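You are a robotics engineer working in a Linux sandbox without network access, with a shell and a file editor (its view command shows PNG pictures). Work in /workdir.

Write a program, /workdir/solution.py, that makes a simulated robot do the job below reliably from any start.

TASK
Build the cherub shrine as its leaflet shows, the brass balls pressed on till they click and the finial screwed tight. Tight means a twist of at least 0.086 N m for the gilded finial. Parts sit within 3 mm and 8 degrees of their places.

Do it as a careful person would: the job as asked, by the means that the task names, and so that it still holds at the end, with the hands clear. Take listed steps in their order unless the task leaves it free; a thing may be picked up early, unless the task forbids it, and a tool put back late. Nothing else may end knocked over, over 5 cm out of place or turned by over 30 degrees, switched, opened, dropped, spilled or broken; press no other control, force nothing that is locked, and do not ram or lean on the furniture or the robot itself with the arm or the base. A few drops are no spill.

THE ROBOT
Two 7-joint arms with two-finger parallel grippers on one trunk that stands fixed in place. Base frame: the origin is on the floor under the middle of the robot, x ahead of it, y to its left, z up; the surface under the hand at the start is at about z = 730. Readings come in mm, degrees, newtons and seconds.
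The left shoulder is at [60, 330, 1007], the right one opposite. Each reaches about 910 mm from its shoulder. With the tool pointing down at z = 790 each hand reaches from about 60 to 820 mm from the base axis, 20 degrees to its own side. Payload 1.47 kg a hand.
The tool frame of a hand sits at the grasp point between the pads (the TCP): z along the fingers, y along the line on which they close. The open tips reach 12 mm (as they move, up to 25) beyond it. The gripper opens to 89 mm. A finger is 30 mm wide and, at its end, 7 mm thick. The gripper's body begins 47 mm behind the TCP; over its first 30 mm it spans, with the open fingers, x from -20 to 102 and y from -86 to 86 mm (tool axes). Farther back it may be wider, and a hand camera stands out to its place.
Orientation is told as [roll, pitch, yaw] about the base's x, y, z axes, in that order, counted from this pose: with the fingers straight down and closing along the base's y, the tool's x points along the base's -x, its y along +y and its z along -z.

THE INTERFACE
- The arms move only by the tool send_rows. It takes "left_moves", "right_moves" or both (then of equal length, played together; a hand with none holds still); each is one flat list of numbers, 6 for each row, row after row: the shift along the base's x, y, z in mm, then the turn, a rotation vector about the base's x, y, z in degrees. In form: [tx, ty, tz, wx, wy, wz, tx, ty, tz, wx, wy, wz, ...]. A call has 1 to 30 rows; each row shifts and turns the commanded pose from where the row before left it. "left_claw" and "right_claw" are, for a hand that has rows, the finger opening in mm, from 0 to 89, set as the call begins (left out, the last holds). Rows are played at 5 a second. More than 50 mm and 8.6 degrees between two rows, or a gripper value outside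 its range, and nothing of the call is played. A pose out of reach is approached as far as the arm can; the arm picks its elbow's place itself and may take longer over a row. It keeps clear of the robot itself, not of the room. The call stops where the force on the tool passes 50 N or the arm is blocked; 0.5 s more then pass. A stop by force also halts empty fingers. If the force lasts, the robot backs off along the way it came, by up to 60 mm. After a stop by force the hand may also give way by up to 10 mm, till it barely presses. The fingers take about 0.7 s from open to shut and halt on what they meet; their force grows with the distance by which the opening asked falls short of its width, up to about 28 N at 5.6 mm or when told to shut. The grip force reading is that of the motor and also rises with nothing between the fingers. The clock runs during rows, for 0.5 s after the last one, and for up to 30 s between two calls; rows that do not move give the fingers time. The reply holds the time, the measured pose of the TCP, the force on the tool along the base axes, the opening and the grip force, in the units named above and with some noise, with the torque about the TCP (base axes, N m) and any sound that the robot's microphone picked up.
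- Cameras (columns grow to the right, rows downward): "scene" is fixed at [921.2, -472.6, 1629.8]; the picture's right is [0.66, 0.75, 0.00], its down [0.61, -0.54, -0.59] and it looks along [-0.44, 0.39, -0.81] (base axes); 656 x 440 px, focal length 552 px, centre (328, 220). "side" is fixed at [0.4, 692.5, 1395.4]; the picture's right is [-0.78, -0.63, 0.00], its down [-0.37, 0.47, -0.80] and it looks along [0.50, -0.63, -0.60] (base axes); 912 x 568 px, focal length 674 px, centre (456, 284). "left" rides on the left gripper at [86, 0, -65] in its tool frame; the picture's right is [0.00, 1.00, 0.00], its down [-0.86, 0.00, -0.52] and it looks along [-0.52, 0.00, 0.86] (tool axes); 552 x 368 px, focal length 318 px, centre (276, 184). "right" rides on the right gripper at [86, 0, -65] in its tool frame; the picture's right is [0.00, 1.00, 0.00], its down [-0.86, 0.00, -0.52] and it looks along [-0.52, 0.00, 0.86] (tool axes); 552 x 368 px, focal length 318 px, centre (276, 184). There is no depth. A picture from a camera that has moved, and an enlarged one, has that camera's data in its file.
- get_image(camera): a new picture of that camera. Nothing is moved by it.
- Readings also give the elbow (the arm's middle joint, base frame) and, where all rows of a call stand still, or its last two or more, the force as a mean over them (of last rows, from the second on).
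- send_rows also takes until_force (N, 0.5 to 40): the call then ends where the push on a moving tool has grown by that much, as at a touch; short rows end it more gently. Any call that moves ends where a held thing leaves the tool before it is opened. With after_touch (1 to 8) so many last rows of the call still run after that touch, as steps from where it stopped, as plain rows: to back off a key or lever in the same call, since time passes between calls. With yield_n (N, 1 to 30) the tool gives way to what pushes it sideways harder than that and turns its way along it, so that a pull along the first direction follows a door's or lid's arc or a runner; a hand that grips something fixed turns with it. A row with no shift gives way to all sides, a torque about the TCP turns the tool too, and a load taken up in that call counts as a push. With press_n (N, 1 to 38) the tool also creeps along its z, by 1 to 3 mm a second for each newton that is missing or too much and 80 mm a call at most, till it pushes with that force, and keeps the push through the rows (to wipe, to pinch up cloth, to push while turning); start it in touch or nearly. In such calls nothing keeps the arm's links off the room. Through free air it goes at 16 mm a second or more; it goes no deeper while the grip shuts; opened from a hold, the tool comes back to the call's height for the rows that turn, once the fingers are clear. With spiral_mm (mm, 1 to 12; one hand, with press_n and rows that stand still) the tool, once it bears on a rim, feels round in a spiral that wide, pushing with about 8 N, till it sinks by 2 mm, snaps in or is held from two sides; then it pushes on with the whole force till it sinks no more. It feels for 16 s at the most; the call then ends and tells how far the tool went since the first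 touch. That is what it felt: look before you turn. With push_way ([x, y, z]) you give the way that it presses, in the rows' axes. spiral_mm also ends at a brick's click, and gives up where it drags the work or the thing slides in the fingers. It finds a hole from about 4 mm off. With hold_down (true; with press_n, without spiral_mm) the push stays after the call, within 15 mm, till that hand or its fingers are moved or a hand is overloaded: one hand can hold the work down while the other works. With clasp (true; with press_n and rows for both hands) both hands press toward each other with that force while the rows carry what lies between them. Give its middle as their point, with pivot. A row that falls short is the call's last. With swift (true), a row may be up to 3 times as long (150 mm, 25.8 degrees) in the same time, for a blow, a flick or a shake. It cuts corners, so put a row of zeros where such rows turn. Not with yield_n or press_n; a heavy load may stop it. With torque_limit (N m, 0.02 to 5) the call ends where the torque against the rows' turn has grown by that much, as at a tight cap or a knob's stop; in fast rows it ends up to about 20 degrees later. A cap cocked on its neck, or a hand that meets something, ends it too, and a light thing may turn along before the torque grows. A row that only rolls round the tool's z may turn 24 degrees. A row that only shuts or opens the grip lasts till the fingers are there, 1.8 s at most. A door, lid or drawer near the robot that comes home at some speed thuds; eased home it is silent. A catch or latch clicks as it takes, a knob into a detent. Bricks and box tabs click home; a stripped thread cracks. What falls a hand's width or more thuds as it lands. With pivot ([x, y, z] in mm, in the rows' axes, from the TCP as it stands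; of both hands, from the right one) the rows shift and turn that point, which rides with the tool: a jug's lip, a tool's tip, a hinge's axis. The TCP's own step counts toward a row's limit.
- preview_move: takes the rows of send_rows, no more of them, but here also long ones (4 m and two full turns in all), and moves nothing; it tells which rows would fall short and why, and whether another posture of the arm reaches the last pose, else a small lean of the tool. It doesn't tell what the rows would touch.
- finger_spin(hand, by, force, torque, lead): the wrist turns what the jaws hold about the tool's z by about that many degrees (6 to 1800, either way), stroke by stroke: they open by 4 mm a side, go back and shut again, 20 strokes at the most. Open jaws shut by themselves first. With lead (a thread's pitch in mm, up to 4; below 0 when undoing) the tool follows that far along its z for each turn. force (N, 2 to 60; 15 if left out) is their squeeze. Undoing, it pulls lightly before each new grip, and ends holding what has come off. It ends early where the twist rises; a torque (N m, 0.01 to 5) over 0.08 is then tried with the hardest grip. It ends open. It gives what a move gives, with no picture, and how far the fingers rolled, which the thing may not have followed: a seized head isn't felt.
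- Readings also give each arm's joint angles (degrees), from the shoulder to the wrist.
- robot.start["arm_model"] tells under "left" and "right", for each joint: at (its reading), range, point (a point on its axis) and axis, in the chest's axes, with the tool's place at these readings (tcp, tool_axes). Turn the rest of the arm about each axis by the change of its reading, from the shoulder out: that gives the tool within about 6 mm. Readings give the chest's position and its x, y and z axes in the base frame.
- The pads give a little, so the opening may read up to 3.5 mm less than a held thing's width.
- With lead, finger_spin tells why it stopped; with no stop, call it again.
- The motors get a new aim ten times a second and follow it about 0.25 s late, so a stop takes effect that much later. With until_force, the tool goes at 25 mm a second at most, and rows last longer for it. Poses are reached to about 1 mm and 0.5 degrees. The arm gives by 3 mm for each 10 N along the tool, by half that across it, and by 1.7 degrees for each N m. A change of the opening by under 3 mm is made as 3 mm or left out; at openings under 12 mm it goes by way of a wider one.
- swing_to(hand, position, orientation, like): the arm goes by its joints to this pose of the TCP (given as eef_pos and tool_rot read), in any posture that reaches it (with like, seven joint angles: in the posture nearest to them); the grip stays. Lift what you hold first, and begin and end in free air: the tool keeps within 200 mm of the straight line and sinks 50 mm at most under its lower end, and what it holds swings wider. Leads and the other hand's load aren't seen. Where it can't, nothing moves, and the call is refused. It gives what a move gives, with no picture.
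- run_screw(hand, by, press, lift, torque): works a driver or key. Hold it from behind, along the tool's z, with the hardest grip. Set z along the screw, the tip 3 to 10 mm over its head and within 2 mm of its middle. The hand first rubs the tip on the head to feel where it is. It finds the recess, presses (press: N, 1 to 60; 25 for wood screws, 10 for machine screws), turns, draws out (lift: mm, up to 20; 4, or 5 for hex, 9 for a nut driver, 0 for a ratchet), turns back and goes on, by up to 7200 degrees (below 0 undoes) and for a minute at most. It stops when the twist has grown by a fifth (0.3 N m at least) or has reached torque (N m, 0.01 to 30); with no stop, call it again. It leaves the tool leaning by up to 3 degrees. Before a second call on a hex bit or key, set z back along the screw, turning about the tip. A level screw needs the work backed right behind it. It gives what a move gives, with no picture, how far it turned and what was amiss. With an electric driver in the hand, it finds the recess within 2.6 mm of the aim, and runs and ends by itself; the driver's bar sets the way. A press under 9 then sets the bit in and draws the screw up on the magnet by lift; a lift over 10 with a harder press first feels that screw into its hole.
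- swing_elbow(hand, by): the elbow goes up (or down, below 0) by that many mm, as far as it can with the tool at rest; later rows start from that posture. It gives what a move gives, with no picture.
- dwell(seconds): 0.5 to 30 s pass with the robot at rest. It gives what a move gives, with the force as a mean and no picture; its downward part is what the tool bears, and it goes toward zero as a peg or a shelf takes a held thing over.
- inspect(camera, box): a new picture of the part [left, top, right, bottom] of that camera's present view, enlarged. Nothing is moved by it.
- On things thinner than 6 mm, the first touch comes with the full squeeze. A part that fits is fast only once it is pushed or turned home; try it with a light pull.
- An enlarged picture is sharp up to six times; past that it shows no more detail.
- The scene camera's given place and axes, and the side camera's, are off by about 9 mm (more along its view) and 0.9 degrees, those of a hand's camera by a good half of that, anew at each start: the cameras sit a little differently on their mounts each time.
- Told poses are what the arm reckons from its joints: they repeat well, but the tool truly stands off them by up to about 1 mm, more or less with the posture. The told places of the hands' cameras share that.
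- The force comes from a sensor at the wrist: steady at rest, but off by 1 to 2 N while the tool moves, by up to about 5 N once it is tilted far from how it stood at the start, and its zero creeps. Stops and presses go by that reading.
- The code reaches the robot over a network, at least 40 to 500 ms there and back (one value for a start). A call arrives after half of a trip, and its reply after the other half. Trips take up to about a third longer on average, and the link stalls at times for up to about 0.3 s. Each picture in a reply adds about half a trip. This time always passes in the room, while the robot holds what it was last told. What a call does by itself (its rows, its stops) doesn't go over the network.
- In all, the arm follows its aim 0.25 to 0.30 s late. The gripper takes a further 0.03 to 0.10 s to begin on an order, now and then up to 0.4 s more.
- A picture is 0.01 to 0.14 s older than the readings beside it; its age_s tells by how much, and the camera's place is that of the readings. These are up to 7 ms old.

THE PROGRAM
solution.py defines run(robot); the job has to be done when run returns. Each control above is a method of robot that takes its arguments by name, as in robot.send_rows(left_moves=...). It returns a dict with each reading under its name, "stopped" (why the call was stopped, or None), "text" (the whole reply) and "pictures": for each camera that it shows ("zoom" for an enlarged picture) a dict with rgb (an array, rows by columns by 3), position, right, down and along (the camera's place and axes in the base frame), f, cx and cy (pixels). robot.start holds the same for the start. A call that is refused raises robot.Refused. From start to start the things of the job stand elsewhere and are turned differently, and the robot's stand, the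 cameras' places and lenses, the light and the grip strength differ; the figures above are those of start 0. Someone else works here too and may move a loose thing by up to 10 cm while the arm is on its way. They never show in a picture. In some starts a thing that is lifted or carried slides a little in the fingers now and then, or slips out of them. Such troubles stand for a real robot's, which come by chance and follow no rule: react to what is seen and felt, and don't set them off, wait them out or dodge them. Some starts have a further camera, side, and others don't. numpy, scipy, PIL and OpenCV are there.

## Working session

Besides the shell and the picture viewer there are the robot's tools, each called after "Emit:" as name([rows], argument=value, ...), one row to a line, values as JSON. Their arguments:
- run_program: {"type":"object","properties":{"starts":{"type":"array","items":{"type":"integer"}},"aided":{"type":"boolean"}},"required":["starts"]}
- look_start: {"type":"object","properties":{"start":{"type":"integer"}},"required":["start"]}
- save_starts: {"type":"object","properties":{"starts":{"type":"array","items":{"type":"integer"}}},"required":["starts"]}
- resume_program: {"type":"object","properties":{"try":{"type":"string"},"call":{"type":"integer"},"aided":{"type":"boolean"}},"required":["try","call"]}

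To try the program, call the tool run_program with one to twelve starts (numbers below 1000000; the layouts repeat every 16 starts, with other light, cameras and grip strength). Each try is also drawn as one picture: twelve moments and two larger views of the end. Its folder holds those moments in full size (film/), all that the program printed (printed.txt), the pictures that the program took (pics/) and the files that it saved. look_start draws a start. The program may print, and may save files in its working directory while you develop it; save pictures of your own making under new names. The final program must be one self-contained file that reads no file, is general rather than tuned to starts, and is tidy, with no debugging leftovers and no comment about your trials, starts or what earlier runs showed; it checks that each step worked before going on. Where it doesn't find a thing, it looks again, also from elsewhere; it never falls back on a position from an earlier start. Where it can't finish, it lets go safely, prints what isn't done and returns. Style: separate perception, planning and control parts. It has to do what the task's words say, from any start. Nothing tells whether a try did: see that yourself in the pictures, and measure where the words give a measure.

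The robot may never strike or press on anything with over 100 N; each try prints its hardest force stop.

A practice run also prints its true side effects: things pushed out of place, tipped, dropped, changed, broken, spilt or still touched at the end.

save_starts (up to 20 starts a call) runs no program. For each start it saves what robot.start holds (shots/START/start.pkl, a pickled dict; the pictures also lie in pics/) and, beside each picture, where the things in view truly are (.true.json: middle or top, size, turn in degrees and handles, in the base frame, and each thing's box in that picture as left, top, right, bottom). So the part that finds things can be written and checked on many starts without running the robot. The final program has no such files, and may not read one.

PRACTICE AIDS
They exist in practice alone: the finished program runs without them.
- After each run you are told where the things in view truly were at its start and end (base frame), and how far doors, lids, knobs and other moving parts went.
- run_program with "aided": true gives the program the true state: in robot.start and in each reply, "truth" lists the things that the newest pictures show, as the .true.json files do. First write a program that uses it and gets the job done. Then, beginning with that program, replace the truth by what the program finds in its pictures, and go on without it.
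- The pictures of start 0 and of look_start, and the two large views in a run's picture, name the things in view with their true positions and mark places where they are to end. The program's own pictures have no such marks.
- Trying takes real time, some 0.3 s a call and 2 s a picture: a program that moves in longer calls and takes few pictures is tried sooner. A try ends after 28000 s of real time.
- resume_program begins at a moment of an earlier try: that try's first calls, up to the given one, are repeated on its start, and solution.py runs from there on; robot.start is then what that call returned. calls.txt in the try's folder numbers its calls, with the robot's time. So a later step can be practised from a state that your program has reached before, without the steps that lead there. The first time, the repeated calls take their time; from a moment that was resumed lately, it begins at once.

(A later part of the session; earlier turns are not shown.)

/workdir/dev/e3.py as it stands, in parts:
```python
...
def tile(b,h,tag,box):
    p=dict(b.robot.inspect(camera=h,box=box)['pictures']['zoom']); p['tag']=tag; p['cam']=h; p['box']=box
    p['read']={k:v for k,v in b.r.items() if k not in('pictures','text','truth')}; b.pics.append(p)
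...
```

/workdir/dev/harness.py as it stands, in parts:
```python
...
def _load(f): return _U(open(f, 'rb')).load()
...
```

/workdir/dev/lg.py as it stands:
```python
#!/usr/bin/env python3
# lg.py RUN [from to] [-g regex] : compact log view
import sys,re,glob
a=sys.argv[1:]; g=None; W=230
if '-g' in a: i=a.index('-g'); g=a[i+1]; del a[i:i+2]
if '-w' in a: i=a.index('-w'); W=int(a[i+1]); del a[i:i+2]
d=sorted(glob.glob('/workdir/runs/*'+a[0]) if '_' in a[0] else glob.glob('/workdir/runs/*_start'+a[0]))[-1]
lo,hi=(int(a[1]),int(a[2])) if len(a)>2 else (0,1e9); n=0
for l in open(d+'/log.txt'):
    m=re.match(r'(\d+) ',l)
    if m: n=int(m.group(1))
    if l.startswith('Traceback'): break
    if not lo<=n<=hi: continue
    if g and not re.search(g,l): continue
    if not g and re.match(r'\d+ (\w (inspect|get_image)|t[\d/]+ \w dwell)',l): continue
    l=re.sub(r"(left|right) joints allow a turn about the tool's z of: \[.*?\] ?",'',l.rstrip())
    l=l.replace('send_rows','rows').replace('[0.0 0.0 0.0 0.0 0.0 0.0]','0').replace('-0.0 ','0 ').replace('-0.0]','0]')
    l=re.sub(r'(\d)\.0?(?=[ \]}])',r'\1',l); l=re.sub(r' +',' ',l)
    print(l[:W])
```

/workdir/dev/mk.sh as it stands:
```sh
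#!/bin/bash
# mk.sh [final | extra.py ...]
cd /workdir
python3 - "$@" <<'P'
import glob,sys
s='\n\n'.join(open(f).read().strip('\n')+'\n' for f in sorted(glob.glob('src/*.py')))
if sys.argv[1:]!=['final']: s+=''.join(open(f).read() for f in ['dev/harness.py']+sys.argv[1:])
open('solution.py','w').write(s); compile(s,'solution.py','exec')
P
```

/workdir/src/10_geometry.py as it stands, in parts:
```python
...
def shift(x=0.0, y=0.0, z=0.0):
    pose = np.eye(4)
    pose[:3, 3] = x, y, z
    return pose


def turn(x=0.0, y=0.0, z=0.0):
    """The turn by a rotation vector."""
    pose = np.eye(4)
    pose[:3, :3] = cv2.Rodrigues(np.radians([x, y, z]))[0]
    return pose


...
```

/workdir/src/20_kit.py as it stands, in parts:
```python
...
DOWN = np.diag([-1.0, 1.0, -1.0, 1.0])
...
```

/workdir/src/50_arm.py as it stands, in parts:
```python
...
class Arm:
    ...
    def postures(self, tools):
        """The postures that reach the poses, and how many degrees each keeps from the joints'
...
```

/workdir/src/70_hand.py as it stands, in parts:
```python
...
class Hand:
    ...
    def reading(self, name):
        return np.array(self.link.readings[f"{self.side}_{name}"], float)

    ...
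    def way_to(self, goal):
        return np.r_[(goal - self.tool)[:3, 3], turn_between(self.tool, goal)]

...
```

Emit:
run_program(starts=[34,35,38,39])

```text
start 34: the program ran to its end; ended at 1221 s after 605 calls; force stops 0; side effects: none; picture: runs/023_start34/film.png
truly, at the start (base frame, mm): black plinth middle [475.0, -100.0, 777.0], turned -90.0 degrees; turned leg middle [342.0, -36.0, 757.0], turned -154.0 degrees; turned leg middle [429.0, 247.0, 757.0], turned -162.0 degrees; turned leg middle [289.0, -44.0, 757.0], turned 175.0 degrees; turned leg middle [309.0, 305.0, 740.0], turned -7.0 degrees; black deck middle [324.0, 97.0, 757.0], turned 175.0 degrees; gilded timer case middle [599.0, 206.0, 816.0], turned 100.0 degrees; cherub panel middle [567.0, -400.0, 807.0], turned -90.0 degrees; resin wing middle [560.0, -272.0, 775.0], turned -90.0 degrees; candle cup middle [448.0, -504.0, 742.0], turned 99.0 degrees; little candle middle [333.0, -378.0, 766.0], turned -18.0 degrees; resin wing middle [490.0, -272.0, 775.0], turned -90.0 degrees; candle cup middle [629.0, -446.0, 742.0], turned 32.0 degrees; little candle middle [341.0, -101.0, 766.0], turned 8.0 degrees; halo cog middle [354.0, 244.0, 748.0], turned 175.0 degrees; oval medallion middle [490.0, -390.0, 764.0], turned -90.0 degrees
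truly, at the end (base frame, mm): black plinth middle [474.0, -100.0, 777.0], turned -90.0 degrees; turned leg middle [464.0, -30.0, 777.0], turned 160.0 degrees; turned leg middle [525.0, -31.0, 777.0], turned 63.0 degrees; turned leg middle [524.0, -170.0, 777.0], turned -155.0 degrees; turned leg middle [464.0, -171.0, 777.0], turned -131.0 degrees; black deck middle [494.0, -100.0, 807.0], turned -90.0 degrees; gilded timer case middle [502.0, -100.0, 870.0], turned -89.0 degrees; cherub panel middle [465.0, -100.0, 861.0], turned -90.0 degrees; resin wing middle [505.0, -14.0, 913.0], turned 91.0 degrees; candle cup middle [426.0, -34.0, 773.0], turned 39.0 degrees; little candle middle [426.0, -166.0, 797.0], turned 162.0 degrees; resin wing middle [508.0, -186.0, 913.0], turned -89.0 degrees; candle cup middle [426.0, -166.0, 773.0], turned -148.0 degrees; little candle middle [426.0, -34.0, 797.0], turned -141.0 degrees; halo cog middle [502.0, -100.0, 927.0], turned 116.0 degrees; oval medallion middle [422.0, -100.0, 775.0], turned -90.0 degrees
182 Step 6: the fingers missed the ball.
605 The shrine is built.
calls 605 robot s 1220.7 real 1944 cpu 59

start 35: the program ran to its end; ended at 683 s after 413 calls; force stops 0; side effects: none; picture: runs/023_start35/film.png
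truly, at the start (base frame, mm): black plinth middle [575.0, 50.0, 777.0], turned -90.0 degrees; turned leg middle [400.0, 467.0, 740.0], turned 177.0 degrees; turned leg middle [404.0, 361.0, 757.0], turned -43.0 degrees; turned leg middle [346.0, 110.0, 740.0], turned 89.0 degrees; turned leg middle [376.0, 201.0, 757.0], turned 137.0 degrees; black deck middle [495.0, 417.0, 757.0], turned -88.0 degrees; gilded timer case middle [815.0, 352.0, 755.0], turned 79.0 degrees; cherub panel middle [667.0, -250.0, 807.0], turned -90.0 degrees; resin wing middle [660.0, -122.0, 775.0], turned -90.0 degrees; candle cup middle [481.0, -220.0, 753.0], turned -33.0 degrees; little candle middle [416.0, -200.0, 766.0], turned 165.0 degrees; resin wing middle [590.0, -122.0, 775.0], turned -90.0 degrees; candle cup middle [466.0, -349.0, 742.0], turned 28.0 degrees; little candle middle [647.0, -354.0, 737.0], turned -180.0 degrees; halo cog middle [376.0, 281.0, 748.0], turned -108.0 degrees; oval medallion middle [590.0, -240.0, 764.0], turned -90.0 degrees
truly, at the end (base frame, mm): black plinth middle [575.0, 50.0, 777.0], turned -90.0 degrees; turned leg middle [565.0, 120.0, 777.0], turned 49.0 degrees; turned leg middle [625.0, 120.0, 777.0], turned 153.0 degrees; turned leg middle [565.0, -20.0, 777.0], turned 61.0 degrees; turned leg middle [625.0, -20.0, 777.0], turned -59.0 degrees; black deck middle [594.0, 50.0, 807.0], turned -90.0 degrees; gilded timer case middle [815.0, 352.0, 755.0], turned 79.0 degrees; cherub panel middle [667.0, -250.0, 807.0], turned -90.0 degrees; resin wing middle [660.0, -122.0, 775.0], turned -90.0 degrees; candle cup middle [481.0, -220.0, 753.0], turned -33.0 degrees; little candle middle [416.0, -200.0, 766.0], turned 165.0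 degrees; resin wing middle [590.0, -122.0, 775.0], turned -90.0 degrees; candle cup middle [466.0, -349.0, 742.0], turned 28.0 degrees; little candle middle [647.0, -354.0, 737.0], turned -180.0 degrees; halo cog middle [376.0, 281.0, 748.0], turned -108.0 degrees; oval medallion middle [590.0, -240.0, 764.0], turned -90.0 degrees
138 Step 4: the right hand was held up.
322 Step 10: there is no way to bring the timer case to its seat.
331 Step 10: there is no way to bring the timer case to its seat.
340 Step 10: there is no way to bring the timer case to its seat.
349 Step 10: there is no way to bring the timer case to its seat.
358 Step 10: there is no way to bring the timer case to its seat.
367 Step 10: there is no way to bring the timer case to its seat.
376 Step 10: there is no way to bring the timer case to its seat.
385 Step 10: there is no way to bring the timer case to its seat.
394 Step 10: there is no way to bring the timer case to its seat.
403 Step 10: there is no way to bring the timer case to its seat.
412 Step 10: there is no way to bring the timer case to its seat.
413 Not done: seating the timer case, seating the cherub panel, seating the wing, seating the wing, seating the cog, seating the finial, seating the cup, seating the cup, seating the candle, seating the candle, seating the medallion.
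calls 413 robot s 682.5 real 894 cpu 89

start 38: the program ran to its end; ended at 1191 s after 643 calls; force stops 0; side effects: none; picture: runs/023_start38/film.png
truly, at the start (base frame, mm): black plinth middle [525.0, -48.0, 777.0], turned -91.0 degrees; turned leg middle [333.0, 286.0, 757.0], turned 115.0 degrees; turned leg middle [558.0, 356.0, 740.0], turned 177.0 degrees; turned leg middle [347.0, 239.0, 757.0], turned 64.0 degrees; turned leg middle [374.0, -33.0, 757.0], turned 125.0 degrees; black deck middle [483.0, 178.0, 757.0], turned -91.0 degrees; gilded timer case middle [592.0, 182.0, 816.0], turned -107.0 degrees; cherub panel middle [613.0, -349.0, 807.0], turned -91.0 degrees; resin wing middle [608.0, -221.0, 775.0], turned -91.0 degrees; candle cup middle [411.0, -294.0, 753.0], turned -134.0 degrees; little candle middle [626.0, -98.0, 766.0], turned 28.0 degrees; resin wing middle [538.0, -220.0, 775.0], turned -91.0 degrees; candle cup middle [410.0, -219.0, 753.0], turned -13.0 degrees; little candle middle [574.0, -167.0, 766.0], turned 63.0 degrees; halo cog middle [476.0, 315.0, 748.0], turned -142.0 degrees; oval medallion middle [536.0, -338.0, 764.0], turned -91.0 degrees
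truly, at the end (base frame, mm): black plinth middle [525.0, -48.0, 777.0], turned -91.0 degrees; turned leg middle [576.0, 21.0, 777.0], turned 56.0 degrees; turned leg middle [514.0, -118.0, 777.0], turned -50.0 degrees; turned leg middle [574.0, -120.0, 777.0], turned 33.0 degrees; turned leg middle [516.0, 22.0, 777.0], turned 5.0 degrees; black deck middle [545.0, -49.0, 807.0], turned -90.0 degrees; gilded timer case middle [553.0, -49.0, 870.0], turned -90.0 degrees; cherub panel middle [515.0, -49.0, 861.0], turned -90.0 degrees; resin wing middle [556.0, 37.0, 913.0], turned 90.0 degrees; candle cup middle [478.0, 18.0, 773.0], turned -134.0 degrees; little candle middle [477.0, 18.0, 797.0], turned -106.0 degrees; resin wing middle [558.0, -135.0, 913.0], turned -90.0 degrees; candle cup middle [476.0, -114.0, 773.0], turned -149.0 degrees; little candle middle [477.0, -114.0, 797.0], turned -26.0 degrees; halo cog middle [553.0, -48.0, 927.0], turned 115.0 degrees; oval medallion middle [473.0, -48.0, 775.0], turned 89.0 degrees
591 Step 20: swing_to was refused: it found no way there; nothing moved.
592 Step 20: swing_to was refused: it found no way there; nothing moved.
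594 Step 20: swing_to was refused: it found no way there; nothing moved.
643 The shrine is built.
calls 643 robot s 1191.3 real 2016 cpu 72

start 39: the program ran to its end; ended at 2211 s after 1348 calls; force stops 0; side effects: none; picture: runs/023_start39/film.png
truly, at the start (base frame, mm): black plinth middle [475.0, -50.0, 777.0], turned -90.0 degrees; turned leg middle [330.0, 239.0, 757.0], turned 88.0 degrees; turned leg middle [564.0, 105.0, 757.0], turned 173.0 degrees; turned leg middle [496.0, 349.0, 740.0], turned -6.0 degrees; turned leg middle [297.0, 96.0, 757.0], turned 22.0 degrees; black deck middle [430.0, 175.0, 757.0], turned -90.0 degrees; gilded timer case middle [573.0, 281.0, 816.0], turned -73.0 degrees; cherub panel middle [567.0, -350.0, 807.0], turned -90.0 degrees; resin wing middle [560.0, -222.0, 775.0], turned -90.0 degrees; candle cup middle [541.0, -451.0, 742.0], turned -177.0 degrees; little candle middle [345.0, -238.0, 766.0], turned 34.0 degrees; resin wing middle [490.0, -222.0, 775.0], turned -90.0 degrees; candle cup middle [368.0, -434.0, 742.0], turned -140.0 degrees; little candle middle [438.0, -453.0, 737.0], turned 0.0 degrees; halo cog middle [590.0, -22.0, 748.0], turned -173.0 degrees; oval medallion middle [490.0, -340.0, 764.0], turned -90.0 degrees
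truly, at the end (base frame, mm): black plinth middle [471.0, -54.0, 777.0], turned -92.0 degrees; turned leg middle [518.0, -126.0, 777.0], turned 26.0 degrees; turned leg middle [458.0, -124.0, 777.0], turned -108.0 degrees; turned leg middle [464.0, 16.0, 777.0], turned -9.0 degrees; black deck middle [491.0, -56.0, 807.0], turned -92.0 degrees; gilded timer case middle [499.0, -56.0, 870.0], turned -91.0 degrees; cherub panel middle [462.0, -54.0, 861.0], turned -92.0 degrees; resin wing middle [504.0, 30.0, 913.0], turned 89.0 degrees; little candle middle [425.0, 13.0, 797.0], turned -101.0 degrees; resin wing middle [501.0, -142.0, 913.0], turned -91.0 degrees; candle cup middle [420.0, -118.0, 773.0], turned 86.0 degrees; little candle middle [419.0, -119.0, 797.0], turned 30.0 degrees; halo cog middle [498.0, -56.0, 927.0], turned 53.0 degrees; oval medallion middle [419.0, -52.0, 775.0], turned -92.0 degrees; brass ball middle [518.0, -126.0, 815.0], turned 7.0 degrees; brass ball middle [524.0, 13.0, 815.0], turned 21.0 degrees
267 Step 2: the leg isn't where it was.
439 Step 4: the leg doesn't go into its seat.
491 Step 4: the leg doesn't go into its seat.
544 Step 4: the leg doesn't go into its seat.
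629 Step 4: the leg isn't where it was.
896 Step 10: the timer case doesn't go into its seat.
936 Step 10: the timer case doesn't go into its seat.
1120 Step 15: the finial isn't where it was.
1272 Step 19: swing_to was refused: it found no way there; nothing moved.
1273 Step 19: swing_to was refused: it found no way there; nothing moved.
1348 The shrine is built.
calls 1348 robot s 2210.6 real 3245 cpu 157
```

```bash
cd /workdir; python3 dev/lg.py 023_start38 584 643 -w 210 | cut -c1-230
```

```text
585 t1093/1887 r rows {moves: 2x0 claw: 67} -> [483.5 -338.2 838.5] [0 37.2 179.4] F[0.2 -0.4 0.5] g67.3
 FIT 0586_227_pick_medallion sup 0.73 ext 379 moved [ 0.87 0.79 -0.09 0 -0 0.04]
 FIT 0586_228_pick_medallion sup 0.77 ext 228 moved [-0.08 0.17 -0.14 -0 -0 0.02]
587 t1094/1889 r rows {moves: 2x[12.6 0.8 -16.2 0 -0.3 0]} -> [495.4 -337.4 822.1] [0.2 37.9 179.5] F[0.2 -0.4 0.6] g67.3
588 t1098/1892 r rows {until_force: 6 moves: 15x[31.1 -0.3 -39.5 0.2 0.4 0]} -> [526.9 -337.5 783] [-0.4 37.6 179.1] F[0.2 -0.4 0.7] g67.3
589 t1100/1895 r rows {moves: 2x0 claw: 0} -> [525.9 -337.6 783.3] [-0.1 37.3 179.3] F[0.2 -0.3 0.7] g55.9
590 t1102/1897 r rows {moves: 7x[0 0 44 0 0 0]} -> [526 -337.6 826.9] [-0.1 37.2 179.3] F[0.2 -0.4 0.5] g55.9
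CK 590 seat medallion
591 swing_to {'position': [392.2, -161.6, 844.6], 'orientation': [-6.6, 21.8, -178.5]} REFUSED it found no way there; nothing moved
>> Step 20: swing_to was refused: it found no way there; nothing moved.
CK 591 recover
CK 591 do medallion
CK 591 seat medallion
592 swing_to {'position': [392.2, -161.6, 894.6], 'orientation': [-6.6, 21.8, -178.5]} REFUSED it found no way there; nothing moved
>> Step 20: swing_to was refused: it found no way there; nothing moved.
CK 592 recover
CK 592 do medallion
CK 592 seat medallion
593 t1105/1902 r swing_to -> [455.8 -336.5 866.7] [-0.1 37.3 179.3] F[0.2 -0.5 0.4] g55.9
594 swing_to {'position': [418.4, -46.8, 833.1], 'orientation': [0.0, 37.5, 179.1]} REFUSED it found no way there; nothing moved
>> Step 20: swing_to was refused: it found no way there; nothing moved.
CK 594 recover
595 t1112/1915 r swing_to -> [360 54.7 986.7] [0.4 37.5 -89.7] F[-0.4 -0.6 -0.1] g55.9
596 t1114/1917 r swing_to -> [459 181 826.1] [0.1 37.7 -90.1] F[-0.6 -0.6 0.1] g55.9
 FIT 0598_229_fit_held_medallion sup 0.66 ext 259 moved [-2.09 -0 0.01 0.19 0.53 -0.16]
 FIT 0598_230_fit_held_medallion sup 0.50 ext 386 moved [ -0.19 -0 -0.89 0.12 -12.27 -0.11]
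 FIT 0598_231_fit_held_medallion sup 0.48 ext 252 moved [ -9.81 -0.01 7.9 0.24 -10.98 -0.21]
 FIT 0598_232_fit_held_medallion sup 0.52 ext 237 moved [-0.27 -0.18 0.76 -0.09 0.56 0.16]
599 t1118/1921 r rows {moves: 3x[-0.5 1.6 -36 -0.7 0 -0.1]} -> [457.7 182.8 790.2] [0 37.1 -90.1] F[-0.5 -0.3 -0.1] g55.9
600 t1120/1928 r rows {until_force: 2.5 moves: 10x[0 0 -9 0 0 0]} -> [457.4 182.4 783.2] [0 37 -90.2] F[-0.4 -0.3 0.7] g55.9 T[0.05 -0.04 -0.05] stopped in row 10 (right hand): TOUCH
601 t1122/1932 r rows {moves: 2x0 claw: 67} -> [457.3 182.4 783.2] [0 37 -90.2] F[-0.5 -0.4 0.2] g66.5
602 t1124/1934 r rows {moves: 6x[-0.1 -42.1 55.9 0 0 0]} -> [457.4 140.2 839] [0 37 -90.2] F[-0.5 -0.2 0.2] g66.5
603 t1126/1935 r swing_to -> [458.4 151.2 1006.2] [0.2 31.1 -89.8] F[-0.5 -0.1 0.3] g66.5
606 t1129/1938 r swing_to -> [350.2 156.3 982.9] [26.5 13.3 -49.7] F[-0.3 -0.3 0.7] g66.5
609 t1133/1942 r swing_to -> [565.7 156.2 982.3] [-26.4 13.5 -130.5] F[-0.6 -0.1 0.3] g66.5
CK 611 stock
STOCK 4.7s {} medallion [455, 191, 764] up1 s0.70
CK 611 do medallion
MOVE left medallion [455, 191, 764] up1 s0.70 -> [473 -48 775] cost 8.7 w 56 lean 15 15.0
612 t1143/1954 r swing_to -> [284.8 -425.3 1129.9] [0 -0.2 -180] F[0 0.2 0.6] g66.5
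613 t1146/1956 l swing_to -> [454.2 212.1 848.2] [0 -15 -90] F[-0.8 0.4 -0.9] g33.1
615 t1149/1958 l rows {moves: 2x0 claw: 67} -> [454.3 212.2 848.6] [0.1 -15 -90] F[-0.8 0.6 -0.8] g67.3
 FIT 0616_233_pick_medallion sup 0.59 ext 468 moved [ 2.84 0.29 0.12 -0 -0 -0.31]
 FIT 0616_234_pick_medallion sup 0.63 ext 265 moved [ 0.08 -0.74 -0.06 -0 0 -0.42]
617 t1150/1960 l rows {moves: 2x[3.5 -4.8 -19.3 0 0.1 -0.3]} -> [458 207.1 829] [0 -15 -90.1] F[-0.8 0.1 -0.6] g67.3
618 t1154/1963 l rows {until_force: 6 moves: 14x[-0.3 -12.7 -48 0 0 -0.2]} -> [458.2 194.6 781.5] [-0.2 -15 -90.5] F[-0.6 0.4 -0.9] g67.3
619 t1156/1968 l rows {moves: 2x0 claw: 0} -> [458.4 194.5 781.7] [-0.1 -15 -90.5] F[-0.8 0.6 -0.6] g55.5
620 t1158/1971 l rows {moves: 7x[0 0 44 0 0 0]} -> [457.9 194.8 825.4] [-0.1 -15 -90.5] F[-1 0.4 -1] g55.5
CK 620 seat medallion
621 t1161/1975 l swing_to -> [378 119.8 824.3] [0.1 4.1 134.5] F[-0.7 0.5 -1.3] g55.5
622 t1164/1978 l swing_to -> [380.2 -46.9 831.1] [0.2 -14.9 -1] F[-1 0 -1.1] g55.5
 FIT 0624_235_follow_host_plinth sup 0.58 ext 698 moved [ 0.51 -0.44 -0 -0 -0 0.47]
 FIT 0624_236_follow_host_plinth sup 0.59 ext 698 moved [ 0.67 -0.45 -0 -0 -0 0.6 ]
 FIT 0625_237_fit_held_medallion sup 0.56 ext 482 moved [-0.6 -0.01 0.04 0.06 -1.55 -0.11]
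 FIT 0625_238_fit_held_medallion sup 0.56 ext 482 moved [-0.6 -0.01 0.05 0.06 -1.68 -0.1 ]
 FIT 0625_239_fit_held_medallion sup 0.56 ext 482 moved [-0.5 -0.02 -0.05 0.05 -1.79 -0.09]
 FIT 0625_240_fit_held_medallion sup 0.56 ext 484 moved [ 0.02 0.01 -0.01 0 -0.02 -0.07]
626 t1168/1982 l swing_to -> [471.2 -48.2 831.8] [0.1 -13.5 -0.2] F[-1.4 -0.2 -0.9] g55.5
627 t1169/1984 l rows {moves: 3x[-0.3 -0.4 -20.9 0 0 -0.2]} -> [470.5 -49 810.4] [0.2 -13.5 -0.8] F[-1.1 -0.1 -0.6] g55.5
 FIT 0629_241_fit_held_medallion sup 0.64 ext 202 moved [ 0.12 0.07 0.03 -0.01 -0.67 0.01]
 FIT 0629_242_follow_host_plinth sup 0.55 ext 1125 moved [-0.83 0.32 -0 0 -0 -0.48]
CK 629 insert medallion
630 t1172/1987 l rows {moves: 1x[-0.3 1.2 -5.8 0 0.7 -0.1]} -> [469.7 -47.6 805.4] [0.1 -12.7 -0.8] F[-0.7 -0.2 -1.3] g55.5
631 t1173/1988 l rows {moves: 1x[0.4 -0.2 -0.3 0 0 -0.1]} -> [471.1 -47.9 804.1] [0.1 -12.7 -0.7] F[-1.2 0.1 -1] g55.5
632 t1174/1989 l rows {moves: 1x[-0.4 0 0.5 0 0 -0.1]} -> [469.9 -48.4 805.4] [0.1 -12.7 -0.8] F[-1.2 0.2 -1.1] g55.5
633 t1175/1990 l rows {moves: 1x[0.3 0.3 -0.3 0 0 -0.1]} -> [471.1 -47.8 805.3] [0.1 -12.7 -0.7] F[-1.4 0.4 -1.2] g55.5
634 t1176/1991 l rows {moves: 1x[-0.4 -0.1 -0.2 0 0 -0.1]} -> [470 -48.4 804.8] [0.1 -12.7 -1.3] F[-1.3 0.1 -1.1] g55.5
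635 t1177/1992 l rows {moves: 1x[0.3 0.3 0.1 0 0 0.2]} -> [470.5 -46.8 804.9] [0.1 -12.7 -1.2] F[-1.2 0.2 -1.2] g55.5
636 t1178/1993 l rows {moves: 1x[0 -0.7 0 0 0 0.2]} -> [471 -47.9 805.2] [0.1 -12.7 -0.7] F[-1 0.4 -1.3] g55.5
637 t1179/1994 l rows {moves: 1x[-0.3 0 -0.2 0 0 -0.1]} -> [469.9 -48.4 804.8] [0.1 -12.7 -0.8] F[-1.1 0 -1.1] g55.5
638 t1183/2002 l rows {until_force: 3 moves: 13x[0 0 -13.4 0 0 0]} -> [470.4 -48.2 792.8] [0.1 -12.7 -0.8] F[-1.2 0.2 -0.3] g55.5 T[-0.02 -0.2 0] stopped in row 13 (left hand): TOUCH
>> peck medallion IN [ 0.02 0.28 0.15 -0.02 -0.08 -0.11]
639 t1185/2009 l rows {moves: 2x0 claw: 67} -> [470.4 -48.2 792.8] [-0.3 -12.9 -0.7] F[-1.1 -0.2 -0.9] g67.3
640 t1187/2012 l rows {moves: 6x[-15.6 0.6 68.2 0 0 0]} -> [453.8 -47.7 860.9] [-0.3 -13 -0.7] F[-1.3 0.2 -1.2] g67.3
 FIT 0641_243_glance_at_medallion sup 0.51 ext 423 moved [-0.91 -0.51 0 -0 0 0.01]
642 t1189/2015 l swing_to -> [324.6 292.7 1030.7] [-6.3 -5.9 93.1] F[-1 0.5 -1] g67.3
643 t1191/2016 l swing_to -> [284.6 425.2 1130.3] [-0.2 0.1 -179.8] F[-0.9 0.5 -1.5] g67.3
>> The shrine is built.
```

```bash
cd /workdir; cat src/50_arm.py
```

```text
# ---------------------------------------------------------------------------
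# Planning: the arms' kinematics and the room that they need
# ---------------------------------------------------------------------------


def signed_angle(first, second, axis):
    return np.degrees(np.arctan2((np.cross(first, second) * axis).sum(-1), (first * second).sum(-1)))


def carried_balls(tools, balls):
    """Balls given in the tool's frame, as they stand at each of many tool poses."""
    placed = np.empty((len(tools), len(balls), 4))
    placed[..., :3] = balls[:, :3] @ tools[:, :3, :3].transpose(0, 2, 1) + tools[:, None, :3, 3]
    placed[..., 3] = balls[:, 3]
    return placed


def clearance(balls, bodies, enough):
    """For each set of balls, the least room to any of the bodies, up to `enough`."""
    room = np.full(len(balls), float(enough))
    if not len(balls):
        return room
    flat = balls.reshape(-1, 4)
    x, y, z, radius = np.ascontiguousarray(flat.T)
    radius = radius + enough
    lows, highs = (x - radius, y - radius, z - radius), (x + radius, y + radius)
    for body in bodies:
        low, high = body.bounds
        near = np.flatnonzero((lows[2] < high[2]) & (lows[0] < high[0]) & (lows[1] < high[1])
                              & (highs[0] > low[0]) & (highs[1] > low[1]))
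        if len(near):
            gaps = body.distance(flat[near, :3], radius[near]) - flat[near, 3]
            np.minimum.at(room, near // balls.shape[1], gaps)
    return room


class Arm:
    """One arm's kinematics. All methods work on many poses or postures at once.

    `shunned` are postures that the robot would not take or that led to trouble.
    """

    FOLDED = np.array([[0, 0, 0, 180, 0, 0, 0]])

    def __init__(self, side, start):
        model = start["arm_model"][side]
        chest, tool = np.eye(4), np.eye(4)
        chest[:3] = np.c_[np.transpose(start["chest axes"]), start["chest position"]]
        tool[:3] = np.c_[np.transpose(model["tool_axes"]), model["tcp"]]
        axes, points = unit(model["axis"]) @ chest[:3, :3].T, transform(chest, model["point"])
        self.side, self.limits, self.shunned = side, np.transpose(model["range"]), []
        self._given, self._tool = np.array(model["at"]), chest @ tool
        self._twists = np.zeros((7, 4, 4))
        self._twists[:, :3, :3] = np.cross(np.eye(3), axes[:, None])
        self._twists[:, :3, 3] = np.cross(points, axes)

        folded = np.concatenate(self._links(self.FOLDED))
        axes = np.einsum("jab,jb->ja", folded[:, :3, :3], axes)
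        self.shoulder, elbow, wrist = (transform(folded[joint], points[joint]) for joint in (1, 3, 5))
        tool = folded[6] @ self._tool
        self._signs = np.sign(axes[range(7), (2, 1, 2, 1, 2, 1, 2)]) * (1, 1, 1, -1, -1, 1, -1)
        self._upper, self._lower, self._last = np.diff([self.shoulder, elbow, wrist, tool[:3, 3]], axis=0) @ (1, 0, 1j)
        self._roll = signed_angle(np.array([0, 1, 0]), tool[:3, 1], -UP)
        covers = {1: [(self.shoulder + (0, 0, z), 85) for z in (100, 200)],
                  3: [(elbow, 95), (elbow + (70, 0, -50), 65), (wrist + (0, 0, 200), 65), (wrist + (0, 0, 120), 70)],
                  4: [(wrist + (0, 40 * side, z), 52) for side in SIDES for z in (0, 60)],
                  5: [(wrist + (self._last.real, 0, z), 55) for z in (0, -35)]}
        self._covers = {joint: np.array([(*transform(inverse(folded[joint]), centre), radius)
                                         for centre, radius in balls]) for joint, balls in covers.items()}

        self.outward = np.sign(self.shoulder[1])
        self.rest = shift(285, 425 * self.outward, 1130) @ turn(z=180) @ DOWN
        self.column = Body(Shape(rod(80, -400, -105)), shift(*self.shoulder))
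        hand = carried_balls(self.rest[None], np.array([(0, 0, -10, 65), (30, 0, -110, 100)]))[0]
        balls = np.r_[self.balls(self.postures(self.rest[None])[0])[0], hand, [(*self.shoulder, 130)]]
        half_circle = oval(2, 2)[np.r_[-6:7]]
        self.parked = Body(Shape(*[Lathe(ball[3] * half_circle, shift(*ball[:3]), sides=8) for ball in balls]), np.eye(4))

    def _links(self, postures):
        angles = np.radians(postures - self._given).T[..., None, None]
        turns = (np.eye(4) + np.sin(angle) * twist + (1 - np.cos(angle)) * (twist @ twist)
                 for angle, twist in zip(angles, self._twists))
        return list(itertools.accumulate(turns, np.matmul))

    def tools(self, postures):
        return self._links(postures)[6] @ self._tool

    def balls(self, postures):
        links = self._links(postures)
        return np.concatenate([carried_balls(links[joint], balls) for joint, balls in self._covers.items()], 1)

    def _reach(self, tools, rolls):
        """The arm, its elbow straight up, when the wrist's hinge lies at given angles round the tool.

        Gives how far the hinge is from square to the forearm, and the arm's directions.
        """
        (x, y, along), cos, sin = tools[:, :3, :3].transpose(2, 0, 1), np.cos(rolls)[..., None], np.sin(rolls)[..., None]
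        hinge = cos * y + sin * x
        wrist = tools[:, :3, 3] - self.shoulder + self._last.imag * along + self._last.real * (cos * x - sin * y)
        aim = np.hypot(wrist[..., 0], wrist[..., 1]) + 1j * wrist[..., 2]
        outward = wrist * (1, 1, 0) / aim.real[..., None]
        upper, lower = abs(self._upper), abs(self._lower)
        bend = np.arccos(np.clip((abs(aim) ** 2 + upper ** 2 - lower ** 2) / (2 * upper * abs(aim)), -1, 1))
        elbow = upper * np.exp(1j * (np.angle(aim) + bend))
        rise = np.angle((aim - elbow) / self._lower)
        forearm = np.sin(rise)[..., None] * outward - np.cos(rise)[..., None] * UP
        return (forearm * hinge).sum(-1), (outward, bend, elbow, rise, forearm, hinge)

    def postures(self, tools):
        """The postures that reach the poses, and how many degrees each keeps from the joints'
        limits, from full stretch and from a locked wrist."""
        step, along = np.pi / 6, tools[:, :3, 2]
        skews, (outward, *_, hinge) = self._reach(tools, step * np.arange(13)[:, None])
        level = np.cross(outward, hinge)[:-1, :, 2] + 2
        crossings = np.diff(np.sign(skews), axis=0)
        rolls = step * (np.argmax([level * (crossings > 0), level * (crossings < 0)], axis=1) + 0.5)
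        for span in (step / 2, step / 10, step / 50):
            before, after = self._reach(tools, np.array([rolls - span, rolls + span]))[0]
            slope = (after - before) / (2 * span) + 1e-9
            rolls -= np.clip((before + after) / (2 * slope), -2 * span, 2 * span)
        skews, (outward, bend, elbow, rise, forearm, hinge) = self._reach(tools, rolls)
        lean = np.angle(elbow / self._upper, deg=True)
        angles = np.stack([np.angle(outward @ (1, 1j, 0), deg=True), -lean, 0 * lean, np.degrees(rise) - lean,
                           signed_angle(np.cross(UP, outward), hinge, forearm), signed_angle(forearm, along, hinge),
                           np.degrees(rolls) - self._roll], -1)
        postures = (self.FOLDED + angles * self._signs + 180) % 360 - 180
        spare = np.min([(postures - self.limits[0]).min(-1), (self.limits[1] - postures).min(-1),
                        2 * np.degrees(bend), 2 * np.degrees(abs(slope)) - 5, 100 - 2e4 * abs(skews)], axis=0)
        for shunned in self.shunned:
            spare[length((postures - shunned) * (1, 1, 1, 0.7, 0.3, 0.3, 0.1)) < 6] = 0
        best = (np.minimum(spare, 15) - 0.05 * abs(postures[..., 4])).argmax(0), range(len(tools))
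        return postures[best], spare[best]

    def shun(self, tool):
        if length((tool - self.rest)[:3, 3]) > 150:
            self.shunned.append(self.postures(tool[None])[0][0])

    def within_reach(self, tools):
        """The poses, drawn toward the shoulder by up to 40 mm where the arm would be overstretched."""
        root = tools[:, :3, 3] + self._last.imag * tools[:, :3, 2] - self.shoulder
        across = unit(np.cross(tools[:, :3, 2], np.cross(root, tools[:, :3, 2])))
        excess = length(root - self._last.real * across) - abs(self._upper) - abs(self._lower) + 5
        drawn = tools.copy()
        drawn[:, :3, 3] -= np.clip(1.1 * excess, 0, 40)[:, None] * unit(root * (1, 1, 0))
        return drawn
```

```bash
cd /workdir; python3 dev/lg.py 023_start39 1264 1280 -w 210 | grep -v FIT | cut -c1-200; python3 dev/lg.py 023_start35 125 142 -w 260 | cut -c1-260; cat > dev/x2.py <<'E'

def _resume(robot):
    b, hand, step, near = _load('/workdir/runs/023_start38/ck/0590_seat.pkl')
    _print('now', hand.reading('joint angles'))
    for p, (r, pi, y) in (((392.2, -161.6, 844.6), (-6.6, 21.8, -178.5)), ((418.4, -46.8, 833.1), (0, 37.5, 179.1)), ((463, -46.8, 833.1), (0, 37.5, 179.1))):
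        T = shift(*p) @ turn(z=y) @ turn(y=pi) @ turn(x=r) @ DOWN
        _print('goal', *hand.arm.postures(T[None]))
        _print(robot.r.preview_move(right_moves=list(np.tile(hand.way_to(T) / 6, 6)))['text'][:600])
E
dev/mk.sh dev/x2.py
```

```text
1264 t2046/3027 r rows {moves: 2x0 claw: 25} -> [438.2 -505.5 815.5] [0.2 -37.2 90] F[0.4 -0.5 -0.2] g24.8
1266 t2047/3029 r rows {moves: 2x[-0.7 11.5 -15.8 0 -0.2 -0.1]} -> [437.5 -494.3 800.5] [-0.3 -37 90.3] F[0.1 -0.4 0.3] g24.8
1267 t2051/3031 r rows {until_force: 6 moves: 15x[-0.1 30.5 -40.6 0.2 0.2 -0.1]} -> [437.8 -464.1 759.2] [0.2 -37.2 89.9] F[-0.4 -1.5 1.6] g24.8
1268 t2053/3033 r rows {moves: 2x0 claw: 0} -> [436.9 -463.6 759.3] [0.2 -37.2 89.9] F[-0.1 -0.4 0] g13.6
1269 t2055/3035 r rows {moves: 7x[0 0 44 0 0 0]} -> [437.2 -463.6 803] [0.2 -37.2 89.9] F[0.2 -0.3 -0.3] g13.6
1270 t2062/3047 r swing_to -> [417.2 -244.8 909.8] [-14.1 7 153.5] F[-0.5 -0.2 -0.2] g13.6
1271 t2064/3050 r swing_to -> [319 40.4 1072.3] [0.1 52.3 -134.7] F[-0.4 -0.5 -0.5] g13.6
1272 swing_to {'position': [410.7, 171.9, 822], 'orientation': [0.0, 52.5, -135]} REFUSED it found no way there; nothing moved
>> Step 19: swing_to was refused: it found no way there; nothing moved.
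CK 1272 recover
CK 1272 do candle
1273 swing_to {'position': [415.5, 168.2, 822], 'orientation': [0.0, 52.5, -120]} REFUSED it found no way there; nothing moved
>> Step 19: swing_to was refused: it found no way there; nothing moved.
CK 1273 recover
CK 1273 do candle
1274 t2078/3076 r swing_to -> [489 260.4 822.4] [-0.2 52.5 179.9] F[-0.7 0.6 -0.2] g13.6
1277 t2082/3081 r rows {moves: 3x[-0.2 -0.1 -38.6 -0.4 -0.4 0]} -> [488.1 260.3 783.3] [0.1 52.9 -179.9] F[-1 0.1 -0.2] g13.6
1278 t2084/3087 r rows {until_force: 2.5 moves: 10x[0 0 -9 0 0 0]} -> [488 260.5 777] [0.2 52.9 -179.8] F[-0.6 0.4 0.3] g13.6 T[0.02 -0.13 -0.01] stopped in row 10 (right hand): TOUCH
1279 t2086/3090 r rows {moves: 2x0 claw: 25} -> [488 260.5 777] [0.2 52.9 -179.8] F[-0.6 0.1 -0.2] g24.4
1280 t2088/3091 r rows {moves: 6x[-55.8 0 42.2 0 0 0]} -> [432.6 260.1 819.5] [0.2 52.9 -179.8] F[-1.1 0 -0.3] g24.4
CK 1280 do candle
MOVE left candle [511, 260, 768] up1 s0.80 -> [ 420 -118 800] cost 0.3 w 14 lean 0 0.0
 FIT 0125_031_fit_held_leg sup 0.76 ext 187 moved [-0.02 0.01 0.02 -0.02 -0.01 -0.01]
 FIT 0125_032_follow_host_plinth sup 0.79 ext 974 moved [ 0.12 -0.03 -0 -0 0 -0.02]
CK 125 insert leg
126 t181/230 l rows {moves: 2x[0.7 0 -6 -0.2 -0.2 0]} -> [574.5 136 845] [-0.4 31.1 59.9] F[-0.4 -0.2 0.3] g20.3
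127 t182/231 l rows {moves: 1x[-0.3 0.3 -0.3 0.2 0.1 -0.1]} -> [574.2 136.2 844.9] [-0.3 31.1 59.8] F[-0.4 -0.2 0] g20.3
128 t188/242 l rows {until_force: 7 moves: 27x[0 0 -54.9 0 0 0]} -> [574.2 136.5 792.8] [-0.3 31.1 59.9] F[-0.3 -0.2 0.5] g20.3 T[0.03 -0.04 0.04] stopped in row 27 (left hand): TOUCH
>> peck leg IN [-0.21 0.02 -1.28 0.21 0.05 -0.05]
129 t190/244 l rows {moves: 2x0 claw: 32} -> [574.2 136.5 792.8] [-0.3 31.1 59.9] F[-0.3 0 0.1] g31.7
130 t192/246 l rows {moves: 6x[17.8 31.5 59.9 0 0 0]} -> [591.6 168.3 852.9] [0.1 30.9 60.1] F[-0.1 -0.1 -0.1] g31.7
 FIT 0131_033_glance_at_leg sup 0.71 ext 186 moved [ 0.09 0.08 -0 0 0 0.12]
CK 131 do leg
MOVE right leg [346, 110, 741] up0 s0.46 -> [412 6 757] cost 37.7 w 21 lean 15 55.0
132 t202/260 l swing_to -> [284.3 425.1 1130.1] [0 0.3 179.9] F[0 -0.1 -0.2] g31.7
133 t205/263 r swing_to -> [376.5 53.9 856.5] [0.2 15 178.9] F[0.2 -0.9 -0.7] g31.7
134 t206/263 r swing_to -> [320.4 110.9 826.1] [0.2 14.9 178.8] F[0 -0.3 -1.2] g31.7
 FIT 0136_034_pick_leg sup 0.77 ext 173 moved [ 0.8 0.4 0.04 -0.19 -0.36 -0.15]
 FIT 0136_035_pick_leg sup 0.79 ext 175 moved [-0 0 0.02 0.25 -0.09 -0.06]
137 t209/266 r rows {moves: 2x[5.3 0.3 -19.1 0.1 -0.1 -0.1]} -> [325.4 110.5 807.5] [0.1 14.9 178.8] F[0.3 -0.7 -0.3] g31.7
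138 t212/269 r rows {until_force: 6 moves: 14x[13.1 0.2 -48.5 0.1 -0.1 -0.1]} -> [337 112.6 765.7] [0 15 178.9] F[-0.1 -0.8 0.7] g31.7 T[0.11 -0.03 0.04] stopped in row 14 (right hand): TOUCH
>> Step 4: the right hand was held up.
CK 138 recover
139 t214/271 r rows {moves: 2x0 claw: 39.7} -> [336.2 112 765.8] [-0.1 15 178.4] F[0.2 -0.5 -0.2] g39.6
140 t216/272 r rows {moves: 6x[-18.1 0.4 67.6 0 0 0]} -> [317.9 111.9 833.3] [-0.1 15 178.4] F[0.9 -0.4 -0.8] g39.6
141 t217/274 r swing_to -> [310.4 90.1 984.6] [0.1 31.3 -149.7] F[-0.1 0.1 -0.1] g39.6
```

Emit:
resume_program(try="023_start38", call=590)

```text
start 38: the program ran to its end; ended at 1103 s after 3 calls; force stops 0; side effects: shrine label is still touched; picture: runs/024_start38/film.png
truly, at the start (base frame, mm): black plinth middle [525.0, -48.0, 777.0], turned -91.0 degrees; turned leg middle [333.0, 286.0, 757.0], turned 115.0 degrees; turned leg middle [558.0, 356.0, 740.0], turned 177.0 degrees; turned leg middle [347.0, 239.0, 757.0], turned 64.0 degrees; turned leg middle [374.0, -33.0, 757.0], turned 125.0 degrees; black deck middle [483.0, 178.0, 757.0], turned -91.0 degrees; gilded timer case middle [592.0, 182.0, 816.0], turned -107.0 degrees; cherub panel middle [613.0, -349.0, 807.0], turned -91.0 degrees; resin wing middle [608.0, -221.0, 775.0], turned -91.0 degrees; candle cup middle [411.0, -294.0, 753.0], turned -134.0 degrees; little candle middle [626.0, -98.0, 766.0], turned 28.0 degrees; resin wing middle [538.0, -220.0, 775.0], turned -91.0 degrees; candle cup middle [410.0, -219.0, 753.0], turned -13.0 degrees; little candle middle [574.0, -167.0, 766.0], turned 63.0 degrees; halo cog middle [476.0, 315.0, 748.0], turned -142.0 degrees; oval medallion middle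 [536.0, -338.0, 764.0], turned -91.0 degrees
truly, at the end (base frame, mm): black plinth middle [525.0, -48.0, 777.0], turned -91.0 degrees; turned leg middle [576.0, 21.0, 777.0], turned 56.0 degrees; turned leg middle [514.0, -118.0, 777.0], turned -50.0 degrees; turned leg middle [574.0, -120.0, 777.0], turned 33.0 degrees; turned leg middle [516.0, 22.0, 777.0], turned 5.0 degrees; black deck middle [545.0, -49.0, 807.0], turned -90.0 degrees; gilded timer case middle [553.0, -49.0, 870.0], turned -90.0 degrees; cherub panel middle [515.0, -49.0, 861.0], turned -90.0 degrees; resin wing middle [556.0, 37.0, 913.0], turned 90.0 degrees; candle cup middle [478.0, 18.0, 773.0], turned -134.0 degrees; little candle middle [477.0, 18.0, 797.0], turned -106.0 degrees; resin wing middle [558.0, -135.0, 913.0], turned -90.0 degrees; candle cup middle [476.0, -114.0, 773.0], turned -149.0 degrees; little candle middle [477.0, -114.0, 797.0], turned -26.0 degrees; halo cog middle [553.0, -48.0, 927.0], turned 115.0 degrees; oval medallion middle [536.0, -338.0, 808.0], turned -91.0 degrees
now [ -3.1   8.4   1.9 157.   -0.5 -22.6  -0.2]
goal [[ 24.92 -15.59   0.   165.63 -17.86   7.71  39.41]] [15.37]
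every row is in reach
goal [[ 42.85   3.42   0.   143.72 -81.75  25.17 118.14]] [37.28]
every row is in reach
goal [[ 38.02   8.53   0.   137.53 -82.53  22.69 114.59]] [43.47]
every row is in reach
calls 0 robot s None real 1 cpu 2
```

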